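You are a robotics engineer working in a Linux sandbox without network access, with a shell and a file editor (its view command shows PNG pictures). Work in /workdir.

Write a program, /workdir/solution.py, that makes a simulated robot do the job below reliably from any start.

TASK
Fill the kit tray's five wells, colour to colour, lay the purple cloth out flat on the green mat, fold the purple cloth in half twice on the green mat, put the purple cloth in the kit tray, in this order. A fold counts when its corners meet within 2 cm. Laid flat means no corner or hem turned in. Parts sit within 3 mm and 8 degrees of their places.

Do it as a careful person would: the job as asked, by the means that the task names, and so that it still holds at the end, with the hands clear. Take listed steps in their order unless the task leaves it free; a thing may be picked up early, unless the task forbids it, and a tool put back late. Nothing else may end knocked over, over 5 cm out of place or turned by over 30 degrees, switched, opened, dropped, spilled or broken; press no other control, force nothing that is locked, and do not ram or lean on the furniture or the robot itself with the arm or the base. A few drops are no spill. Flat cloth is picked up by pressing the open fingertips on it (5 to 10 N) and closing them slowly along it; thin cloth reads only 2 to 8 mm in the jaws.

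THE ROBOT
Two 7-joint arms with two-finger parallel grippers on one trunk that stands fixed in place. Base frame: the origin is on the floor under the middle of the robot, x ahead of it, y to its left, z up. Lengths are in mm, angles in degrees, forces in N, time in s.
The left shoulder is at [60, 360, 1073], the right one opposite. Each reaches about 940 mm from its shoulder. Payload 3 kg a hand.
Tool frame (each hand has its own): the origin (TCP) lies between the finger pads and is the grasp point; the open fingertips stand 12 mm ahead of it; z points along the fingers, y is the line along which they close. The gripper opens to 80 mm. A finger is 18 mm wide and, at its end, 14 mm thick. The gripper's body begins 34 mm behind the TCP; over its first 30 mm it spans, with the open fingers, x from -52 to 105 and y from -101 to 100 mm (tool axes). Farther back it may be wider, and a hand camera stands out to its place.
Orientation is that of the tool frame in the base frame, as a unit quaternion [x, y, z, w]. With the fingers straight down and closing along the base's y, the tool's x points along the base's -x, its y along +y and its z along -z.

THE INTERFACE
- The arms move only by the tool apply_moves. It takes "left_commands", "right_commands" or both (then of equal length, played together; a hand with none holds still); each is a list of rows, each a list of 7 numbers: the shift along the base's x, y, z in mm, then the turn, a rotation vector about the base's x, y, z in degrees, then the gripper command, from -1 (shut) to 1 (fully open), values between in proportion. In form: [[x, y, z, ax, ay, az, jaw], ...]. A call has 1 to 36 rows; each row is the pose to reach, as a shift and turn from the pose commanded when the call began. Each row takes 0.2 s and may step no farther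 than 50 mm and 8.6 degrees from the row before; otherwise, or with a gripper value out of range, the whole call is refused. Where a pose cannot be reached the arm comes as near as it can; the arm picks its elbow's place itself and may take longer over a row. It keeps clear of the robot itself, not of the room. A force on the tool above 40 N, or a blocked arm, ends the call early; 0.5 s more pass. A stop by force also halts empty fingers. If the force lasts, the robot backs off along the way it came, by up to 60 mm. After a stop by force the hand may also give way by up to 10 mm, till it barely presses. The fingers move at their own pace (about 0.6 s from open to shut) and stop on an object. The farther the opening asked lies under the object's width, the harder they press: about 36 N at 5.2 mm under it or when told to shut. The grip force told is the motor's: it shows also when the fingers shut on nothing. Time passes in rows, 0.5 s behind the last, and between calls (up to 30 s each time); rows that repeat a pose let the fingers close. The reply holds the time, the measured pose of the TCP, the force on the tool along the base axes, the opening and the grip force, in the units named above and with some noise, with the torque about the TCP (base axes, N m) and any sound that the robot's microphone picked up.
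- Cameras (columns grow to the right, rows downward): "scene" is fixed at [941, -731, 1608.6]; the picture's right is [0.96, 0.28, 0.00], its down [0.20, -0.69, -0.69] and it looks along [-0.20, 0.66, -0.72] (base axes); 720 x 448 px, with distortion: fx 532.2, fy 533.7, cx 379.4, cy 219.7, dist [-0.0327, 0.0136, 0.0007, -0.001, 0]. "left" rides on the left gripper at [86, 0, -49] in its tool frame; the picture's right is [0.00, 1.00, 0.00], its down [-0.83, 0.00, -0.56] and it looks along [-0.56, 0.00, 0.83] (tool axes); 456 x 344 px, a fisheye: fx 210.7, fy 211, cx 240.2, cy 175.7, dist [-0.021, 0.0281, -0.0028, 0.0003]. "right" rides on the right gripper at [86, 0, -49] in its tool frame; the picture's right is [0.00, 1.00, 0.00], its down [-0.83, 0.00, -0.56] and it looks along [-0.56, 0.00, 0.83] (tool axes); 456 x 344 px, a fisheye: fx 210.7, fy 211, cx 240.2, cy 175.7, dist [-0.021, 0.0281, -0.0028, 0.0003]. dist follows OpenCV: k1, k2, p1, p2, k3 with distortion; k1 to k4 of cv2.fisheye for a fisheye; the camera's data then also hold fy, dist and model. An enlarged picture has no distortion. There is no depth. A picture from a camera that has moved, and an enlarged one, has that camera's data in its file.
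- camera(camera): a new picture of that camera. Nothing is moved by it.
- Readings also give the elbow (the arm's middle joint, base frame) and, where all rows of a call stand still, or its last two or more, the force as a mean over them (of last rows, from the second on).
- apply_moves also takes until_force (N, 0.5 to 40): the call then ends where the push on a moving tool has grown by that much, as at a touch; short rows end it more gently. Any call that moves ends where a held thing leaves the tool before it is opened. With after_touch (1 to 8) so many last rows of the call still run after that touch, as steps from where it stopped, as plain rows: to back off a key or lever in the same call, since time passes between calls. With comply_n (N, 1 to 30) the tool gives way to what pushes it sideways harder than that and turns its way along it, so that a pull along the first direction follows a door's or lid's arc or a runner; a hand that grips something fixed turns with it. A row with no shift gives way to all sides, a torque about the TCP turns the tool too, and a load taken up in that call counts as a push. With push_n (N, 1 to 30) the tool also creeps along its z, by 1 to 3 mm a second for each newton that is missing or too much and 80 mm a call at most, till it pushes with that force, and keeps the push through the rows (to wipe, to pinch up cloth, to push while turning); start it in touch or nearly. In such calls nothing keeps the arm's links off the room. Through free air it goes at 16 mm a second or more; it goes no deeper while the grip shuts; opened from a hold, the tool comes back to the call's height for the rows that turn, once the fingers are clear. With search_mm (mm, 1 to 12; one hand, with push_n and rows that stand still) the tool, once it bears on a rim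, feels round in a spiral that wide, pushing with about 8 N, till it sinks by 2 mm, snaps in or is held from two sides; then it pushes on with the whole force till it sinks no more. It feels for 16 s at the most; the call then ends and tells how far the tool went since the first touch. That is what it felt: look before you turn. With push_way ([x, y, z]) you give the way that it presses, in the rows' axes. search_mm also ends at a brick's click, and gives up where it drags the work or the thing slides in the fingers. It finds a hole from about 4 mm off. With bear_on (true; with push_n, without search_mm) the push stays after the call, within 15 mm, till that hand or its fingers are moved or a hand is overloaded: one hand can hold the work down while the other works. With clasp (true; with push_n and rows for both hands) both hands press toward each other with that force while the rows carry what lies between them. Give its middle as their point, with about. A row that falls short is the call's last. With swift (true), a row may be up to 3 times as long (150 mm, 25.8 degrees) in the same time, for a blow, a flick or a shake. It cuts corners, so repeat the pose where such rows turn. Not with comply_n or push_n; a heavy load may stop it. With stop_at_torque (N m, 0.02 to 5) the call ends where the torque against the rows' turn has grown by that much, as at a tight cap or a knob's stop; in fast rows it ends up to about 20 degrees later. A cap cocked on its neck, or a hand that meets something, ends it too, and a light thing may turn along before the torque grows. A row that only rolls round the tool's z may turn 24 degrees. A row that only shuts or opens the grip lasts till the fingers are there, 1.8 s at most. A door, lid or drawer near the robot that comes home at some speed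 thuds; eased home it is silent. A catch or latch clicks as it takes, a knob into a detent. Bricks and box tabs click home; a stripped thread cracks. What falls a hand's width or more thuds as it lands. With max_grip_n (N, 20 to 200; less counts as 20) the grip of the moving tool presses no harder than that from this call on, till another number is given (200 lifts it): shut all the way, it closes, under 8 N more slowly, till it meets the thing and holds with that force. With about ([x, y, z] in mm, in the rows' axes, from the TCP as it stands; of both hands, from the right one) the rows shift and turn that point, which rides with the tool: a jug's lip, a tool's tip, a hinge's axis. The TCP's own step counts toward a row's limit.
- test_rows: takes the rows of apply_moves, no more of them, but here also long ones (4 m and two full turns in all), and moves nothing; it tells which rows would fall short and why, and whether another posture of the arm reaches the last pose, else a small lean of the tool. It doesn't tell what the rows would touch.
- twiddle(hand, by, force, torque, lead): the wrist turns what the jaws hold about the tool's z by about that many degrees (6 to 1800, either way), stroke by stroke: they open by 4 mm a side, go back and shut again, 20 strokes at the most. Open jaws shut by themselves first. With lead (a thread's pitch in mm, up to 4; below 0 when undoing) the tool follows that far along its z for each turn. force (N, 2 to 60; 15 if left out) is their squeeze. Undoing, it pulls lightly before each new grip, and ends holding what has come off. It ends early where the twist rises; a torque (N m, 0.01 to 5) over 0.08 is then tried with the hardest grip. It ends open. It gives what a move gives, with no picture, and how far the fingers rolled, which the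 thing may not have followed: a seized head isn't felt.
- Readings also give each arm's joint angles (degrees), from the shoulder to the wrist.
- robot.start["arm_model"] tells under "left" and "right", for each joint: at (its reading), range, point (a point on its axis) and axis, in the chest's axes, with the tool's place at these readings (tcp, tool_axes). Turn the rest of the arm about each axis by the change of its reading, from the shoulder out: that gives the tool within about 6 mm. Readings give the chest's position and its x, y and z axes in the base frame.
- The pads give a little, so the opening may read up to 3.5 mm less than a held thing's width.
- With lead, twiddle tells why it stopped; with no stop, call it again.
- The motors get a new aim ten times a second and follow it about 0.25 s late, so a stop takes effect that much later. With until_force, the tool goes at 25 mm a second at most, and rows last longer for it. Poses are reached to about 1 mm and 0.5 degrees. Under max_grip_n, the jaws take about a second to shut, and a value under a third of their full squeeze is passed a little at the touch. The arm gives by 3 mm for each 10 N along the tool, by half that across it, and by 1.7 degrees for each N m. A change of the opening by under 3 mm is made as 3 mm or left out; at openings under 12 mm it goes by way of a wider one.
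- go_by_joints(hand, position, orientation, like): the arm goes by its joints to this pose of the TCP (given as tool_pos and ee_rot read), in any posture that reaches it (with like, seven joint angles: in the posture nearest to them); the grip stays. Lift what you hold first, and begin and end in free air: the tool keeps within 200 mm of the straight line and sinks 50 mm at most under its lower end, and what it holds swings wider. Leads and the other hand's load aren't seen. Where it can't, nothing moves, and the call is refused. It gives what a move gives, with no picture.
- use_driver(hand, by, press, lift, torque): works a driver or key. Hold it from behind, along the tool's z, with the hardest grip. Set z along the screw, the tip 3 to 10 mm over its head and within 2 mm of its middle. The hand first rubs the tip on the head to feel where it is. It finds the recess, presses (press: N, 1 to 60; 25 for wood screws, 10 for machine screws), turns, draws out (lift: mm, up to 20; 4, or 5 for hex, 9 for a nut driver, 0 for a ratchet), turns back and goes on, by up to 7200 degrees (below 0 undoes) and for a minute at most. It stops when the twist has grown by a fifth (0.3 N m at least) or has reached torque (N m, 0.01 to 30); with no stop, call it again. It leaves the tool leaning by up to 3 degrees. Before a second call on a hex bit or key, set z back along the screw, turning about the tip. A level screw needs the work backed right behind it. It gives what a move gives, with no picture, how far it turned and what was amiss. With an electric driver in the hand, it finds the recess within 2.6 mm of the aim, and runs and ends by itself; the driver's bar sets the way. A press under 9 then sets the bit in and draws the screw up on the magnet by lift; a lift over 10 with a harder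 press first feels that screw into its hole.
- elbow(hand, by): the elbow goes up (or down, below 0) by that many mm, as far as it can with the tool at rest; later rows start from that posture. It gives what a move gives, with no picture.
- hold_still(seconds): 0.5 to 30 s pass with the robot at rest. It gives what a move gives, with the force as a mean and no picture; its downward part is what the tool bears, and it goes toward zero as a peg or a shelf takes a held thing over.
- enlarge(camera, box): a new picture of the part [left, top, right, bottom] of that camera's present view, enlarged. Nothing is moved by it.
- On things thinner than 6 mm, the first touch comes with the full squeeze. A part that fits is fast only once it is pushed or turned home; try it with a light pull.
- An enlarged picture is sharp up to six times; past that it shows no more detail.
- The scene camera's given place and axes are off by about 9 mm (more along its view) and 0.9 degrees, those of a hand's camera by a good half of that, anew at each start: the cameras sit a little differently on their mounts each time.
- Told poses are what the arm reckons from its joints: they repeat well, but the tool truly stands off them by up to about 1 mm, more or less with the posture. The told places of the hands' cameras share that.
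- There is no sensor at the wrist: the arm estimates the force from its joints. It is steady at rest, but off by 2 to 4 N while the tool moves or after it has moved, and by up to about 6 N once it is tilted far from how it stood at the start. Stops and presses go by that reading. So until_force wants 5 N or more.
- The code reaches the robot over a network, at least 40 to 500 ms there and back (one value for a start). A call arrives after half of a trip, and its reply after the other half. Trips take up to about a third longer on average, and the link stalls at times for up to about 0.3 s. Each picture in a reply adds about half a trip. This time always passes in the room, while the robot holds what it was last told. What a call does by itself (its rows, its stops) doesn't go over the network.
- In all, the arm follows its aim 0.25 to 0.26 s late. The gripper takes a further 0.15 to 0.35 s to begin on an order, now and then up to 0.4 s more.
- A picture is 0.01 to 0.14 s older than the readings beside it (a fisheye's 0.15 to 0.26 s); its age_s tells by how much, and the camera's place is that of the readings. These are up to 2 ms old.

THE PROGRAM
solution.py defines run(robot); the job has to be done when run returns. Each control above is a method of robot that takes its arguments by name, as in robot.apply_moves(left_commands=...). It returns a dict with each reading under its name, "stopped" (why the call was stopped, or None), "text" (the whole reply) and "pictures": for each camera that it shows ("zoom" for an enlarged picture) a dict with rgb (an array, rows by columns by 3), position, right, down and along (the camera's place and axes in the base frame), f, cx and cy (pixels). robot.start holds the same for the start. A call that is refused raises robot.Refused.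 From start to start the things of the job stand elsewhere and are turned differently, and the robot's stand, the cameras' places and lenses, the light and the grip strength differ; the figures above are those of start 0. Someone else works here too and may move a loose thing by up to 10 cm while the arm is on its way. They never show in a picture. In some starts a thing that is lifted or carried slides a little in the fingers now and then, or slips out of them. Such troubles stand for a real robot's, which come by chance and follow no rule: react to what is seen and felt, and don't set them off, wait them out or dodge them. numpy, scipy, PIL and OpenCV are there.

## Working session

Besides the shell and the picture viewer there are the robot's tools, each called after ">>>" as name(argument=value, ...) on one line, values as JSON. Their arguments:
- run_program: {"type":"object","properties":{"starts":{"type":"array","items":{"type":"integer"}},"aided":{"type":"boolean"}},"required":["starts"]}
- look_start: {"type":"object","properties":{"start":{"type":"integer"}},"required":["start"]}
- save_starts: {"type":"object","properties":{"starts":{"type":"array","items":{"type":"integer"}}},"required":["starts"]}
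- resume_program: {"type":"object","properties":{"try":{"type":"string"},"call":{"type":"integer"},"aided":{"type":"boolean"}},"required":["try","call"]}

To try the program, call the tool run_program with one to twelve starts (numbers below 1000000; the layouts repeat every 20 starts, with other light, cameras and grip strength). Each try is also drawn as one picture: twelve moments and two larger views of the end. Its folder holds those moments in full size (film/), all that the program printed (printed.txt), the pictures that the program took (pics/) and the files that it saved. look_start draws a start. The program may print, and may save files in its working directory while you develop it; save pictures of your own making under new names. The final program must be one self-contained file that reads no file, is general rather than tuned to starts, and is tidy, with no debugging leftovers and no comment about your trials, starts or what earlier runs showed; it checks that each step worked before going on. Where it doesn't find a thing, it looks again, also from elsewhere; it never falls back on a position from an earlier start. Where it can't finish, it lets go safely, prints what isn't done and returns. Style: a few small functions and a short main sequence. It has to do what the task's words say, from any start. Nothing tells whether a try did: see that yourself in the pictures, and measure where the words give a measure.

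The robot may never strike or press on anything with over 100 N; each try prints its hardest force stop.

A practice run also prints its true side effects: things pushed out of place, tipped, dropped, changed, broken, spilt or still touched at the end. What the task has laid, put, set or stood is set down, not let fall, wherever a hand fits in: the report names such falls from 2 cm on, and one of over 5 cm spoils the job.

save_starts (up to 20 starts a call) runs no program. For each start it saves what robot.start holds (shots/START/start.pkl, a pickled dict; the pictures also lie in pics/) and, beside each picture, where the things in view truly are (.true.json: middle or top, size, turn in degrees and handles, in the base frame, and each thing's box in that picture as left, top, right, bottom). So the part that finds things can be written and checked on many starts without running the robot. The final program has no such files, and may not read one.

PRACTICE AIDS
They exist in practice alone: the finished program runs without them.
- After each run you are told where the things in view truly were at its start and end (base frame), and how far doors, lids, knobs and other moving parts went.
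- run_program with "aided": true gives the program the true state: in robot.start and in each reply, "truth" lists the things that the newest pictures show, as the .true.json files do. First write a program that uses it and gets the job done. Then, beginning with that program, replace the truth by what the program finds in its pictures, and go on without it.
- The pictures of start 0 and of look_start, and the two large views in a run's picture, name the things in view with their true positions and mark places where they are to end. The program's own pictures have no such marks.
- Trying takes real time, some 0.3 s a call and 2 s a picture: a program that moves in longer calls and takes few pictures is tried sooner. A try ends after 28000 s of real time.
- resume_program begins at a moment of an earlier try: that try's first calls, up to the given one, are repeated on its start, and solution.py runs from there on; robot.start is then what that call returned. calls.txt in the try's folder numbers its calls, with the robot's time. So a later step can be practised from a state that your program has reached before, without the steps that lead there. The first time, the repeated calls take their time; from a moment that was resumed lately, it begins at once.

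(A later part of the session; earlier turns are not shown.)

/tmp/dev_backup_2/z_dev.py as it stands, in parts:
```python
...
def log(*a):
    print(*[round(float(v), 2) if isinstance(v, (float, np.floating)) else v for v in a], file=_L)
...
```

View /workdir/dev/s.png

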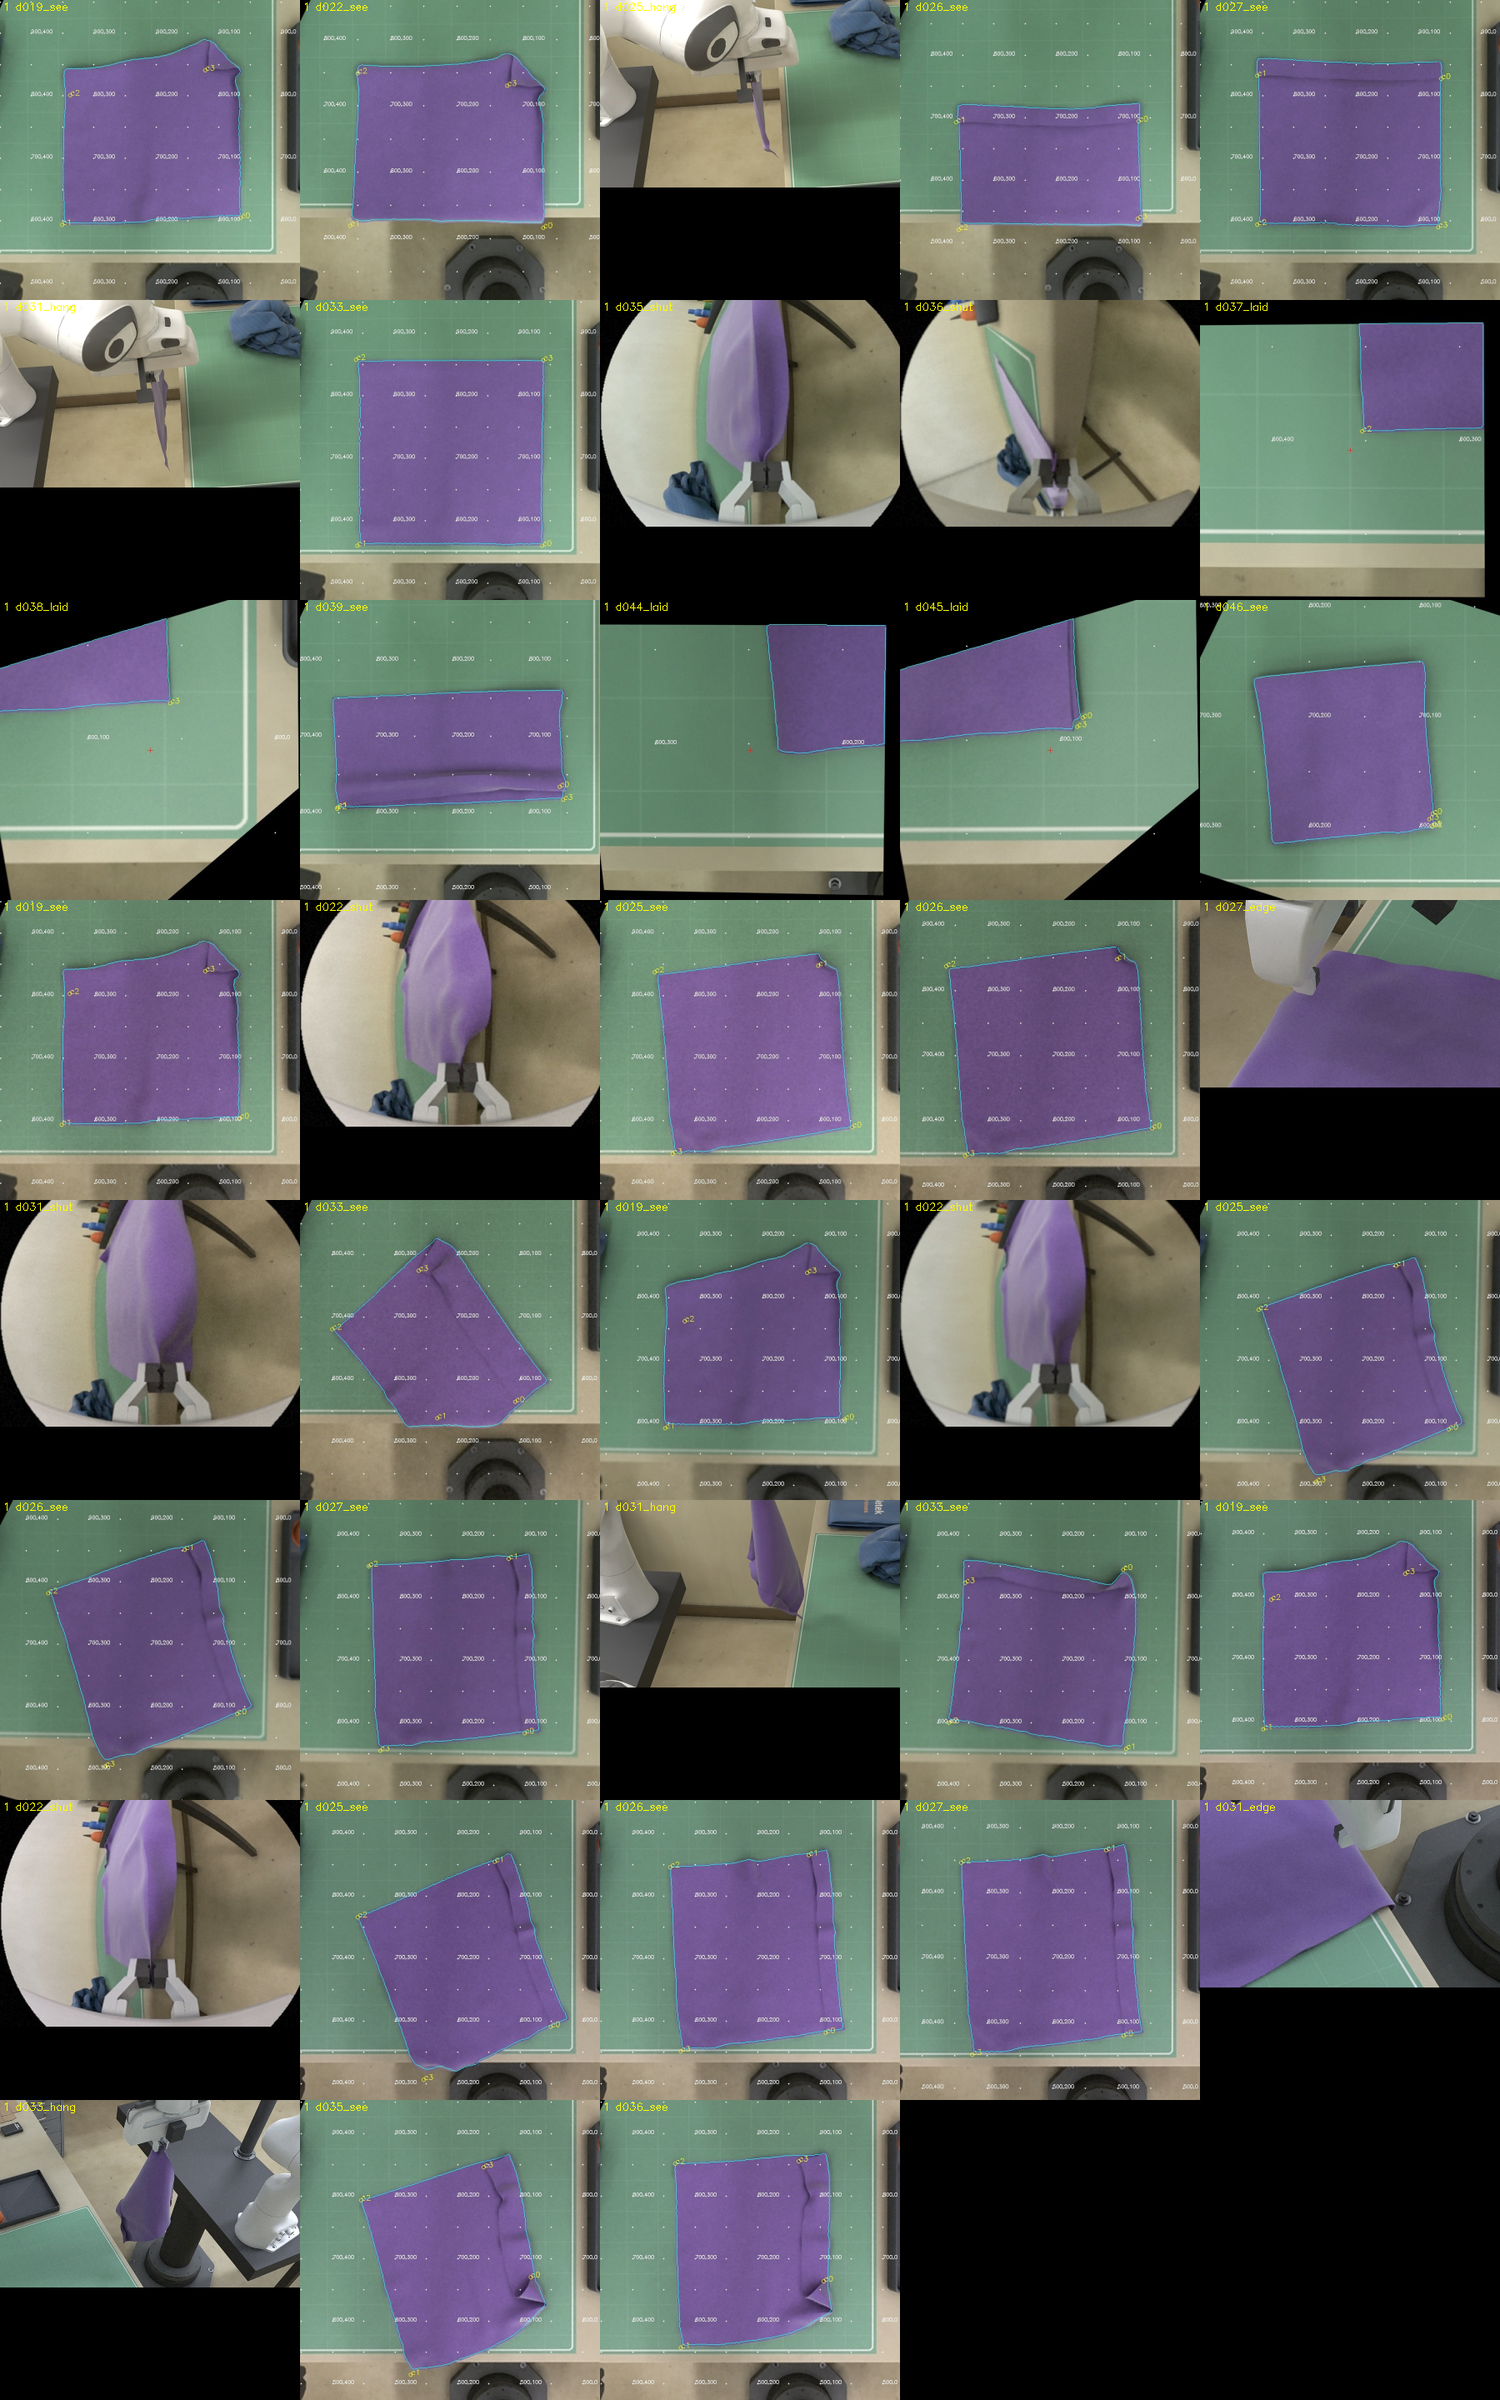

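```bash
cd /workdir && ls runs/055_start0 runs/055_start0/pics | tail -32 | tr '\n' ' '; echo; ls runs/055_start13/pics | tail -12 | tr '\n' ' '
```

```text
005_zoom.json 005_zoom.png 009_left.json 009_left.png 010_zoom.json 010_zoom.png 012_zoom.json 012_zoom.png 015_zoom.json 015_zoom.png 017_zoom.json 017_zoom.png 022_zoom.json 022_zoom.png 025_zoom.json 025_zoom.png 027_zoom.json 027_zoom.png 030_zoom.json 030_zoom.png 032_zoom.json 032_zoom.png 035_zoom.json 035_zoom.png 039_zoom.json 039_zoom.png 051_zoom.json 051_zoom.png 053_zoom.json 053_zoom.png 056_zoom.json 056_zoom.png 
063_zoom.json 063_zoom.png 065_zoom.json 065_zoom.png 069_zoom.json 069_zoom.png 080_zoom.json 080_zoom.png 083_zoom.json 083_zoom.png 086_zoom.json 086_zoom.png 
```

```bash
cd /workdir && python3 - <<'EOF'
import cv2, numpy as np, glob
fs=[f'runs/055_start0/pics/{n}_zoom.png' for n in ('053','056')]+['runs/055_start13/pics/083_zoom.png']
ims=[cv2.imread(f) for f in fs]
print([i.shape for i in ims])
cv2.imwrite('/workdir/dev/s.png', np.vstack([cv2.resize(i,(800,int(800*i.shape[0]/i.shape[1]))) for i in ims]))
EOF
```

```text
[(456, 456, 3), (456, 456, 3), (456, 456, 3)]
```

View /workdir/dev/s.png

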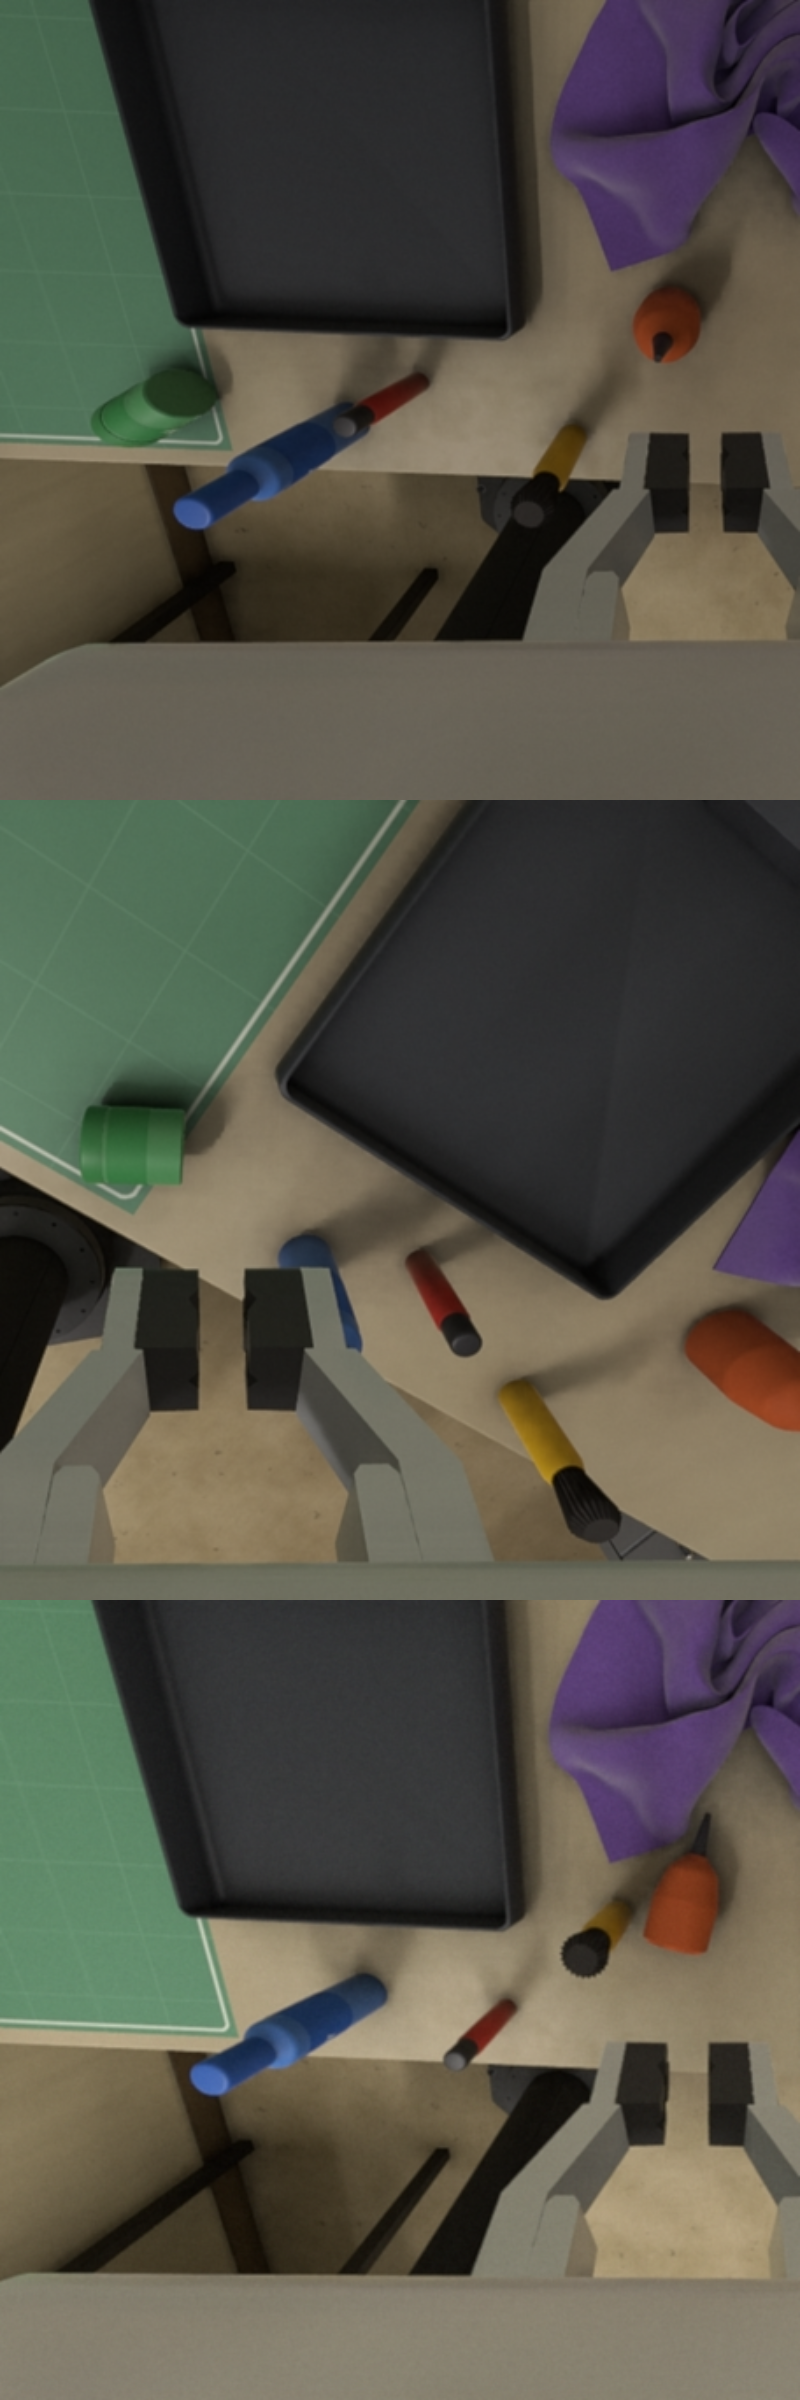

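```bash
cd /workdir && python3 - <<'EOF'
import cv2, numpy as np, glob
fs=['runs/055_start0/pics/039_zoom.png','runs/056_start4/d001_green.jpg','runs/056_start5/d001_green.jpg']
ims=[cv2.resize(cv2.imread(f),(400,400)) for f in fs]
a=cv2.imread('runs/055_start0/pics/056_zoom.png')[155:235,35:115]
ims.append(cv2.resize(a,(400,400),interpolation=cv2.INTER_CUBIC))
cv2.imwrite('/workdir/dev/s.png', np.clip(np.hstack(ims)*1.5,0,255).astype(np.uint8))
EOF
```

```text
(no output)
```

View /workdir/dev/s.png

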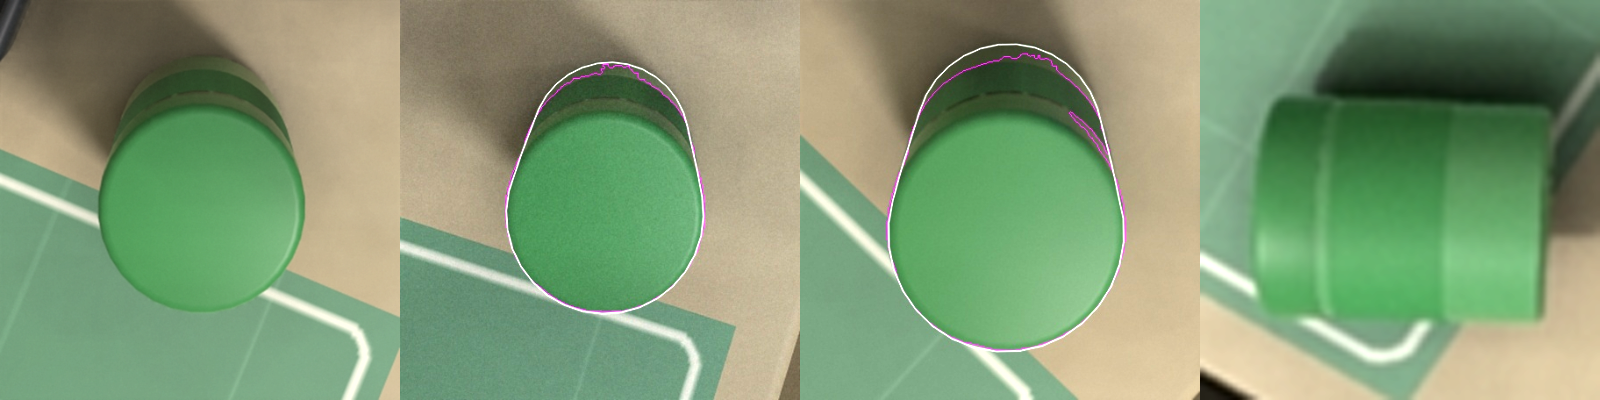

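```bash
cd /workdir && python3 - <<'EOF'
import glob, re, numpy as np
for f in sorted(glob.glob('runs/05[456]_*/log.txt')):
    pos = {}; out = []
    L = open(f).read().split('\n')
    for l in L:
        m = re.match(r'found (\w+) \[(.*?)\]', l)
        if m:
            p = np.array(m[2].split(), float)
            if m[1] in pos and np.linalg.norm(p - pos[m[1]]) > 5: out.append((m[1], pos[m[1]].round().tolist(), p.round().tolist()))
            pos[m[1]] = p
    n = sum(l.startswith('plan') for l in L)
    dr = [round(float(l.split('foot')[1].split(']')[0].split()[-1])) for l in L if l.startswith('ring')]
    print(f.split('/')[1], n, dr, out, [l[:60] for l in L if 'left the tool' in l])
EOF
```

```text
054_start10 5 [-40, -46, -65, -46, -70] [] []
054_start11 5 [-40, -46, -65, -46, -70] [] []
054_start12 5 [-40, -46, -65, -46, -70] [] []
054_start14 5 [-40, -46, -65, -46, -70] [] ['#159 t=318.5 (4s) apply_moves  l:[720.7, 160.4, 806.7] F[-1.']
054_start5 5 [-40, -46, -65, -46, -70] [] []
054_start6 5 [-40, -46, -65, -46, -70] [('red', [563.0, -158.0, 741.0], [566.0, -152.0, 741.0])] []
054_start7 5 [-40, -46, -65, -46, -70] [] []
054_start9 5 [-40, -46, -65, -46, -70] [] []
055_start0 1 [] [('green', [598.0, -8.0, 740.0], [596.0, 14.0, 758.0])] ['#35 t=64.1 (3s) apply_moves  r:[615.2, -17.5, 858.8] F[-2.3,']
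055_start1 5 [-40, -46, -65, -46, -70] [] []
055_start13 2 [-40] [('orange', [583.0, -306.0, 741.0], [646.0, -320.0, 762.0])] ['#58 t=112.2 (2s) apply_moves  r:[589.7, -299.9, 895.6] F[-2.']
055_start15 5 [-40, -46, -65, -46, -70] [] []
055_start17 5 [-40, -46, -70, -46, -65] [] []
055_start19 5 [-40, -58, -65, -46, -70] [] []
055_start2 5 [-40, -46, -65, -46, -70] [] []
055_start4 5 [-40, -46, -65, -46, -70] [] []
056_start1 5 [-40, -46, -65, -46, -70] [] []
056_start10 5 [-40, -46, -65, -46, -70] [] []
056_start2 5 [-40, -46, -65, -46, -70] [] []
056_start4 5 [-40, -46, -65, -46, -70] [] []
056_start5 5 [-40, -46, -65, -46, -70] [] []
056_start6 5 [-40, -46, -65, -46, -70] [] []
056_start7 5 [-40, -46, -65, -46, -70] [] []
056_start9 5 [-40, -46, -65, -46, -70] [] []
```

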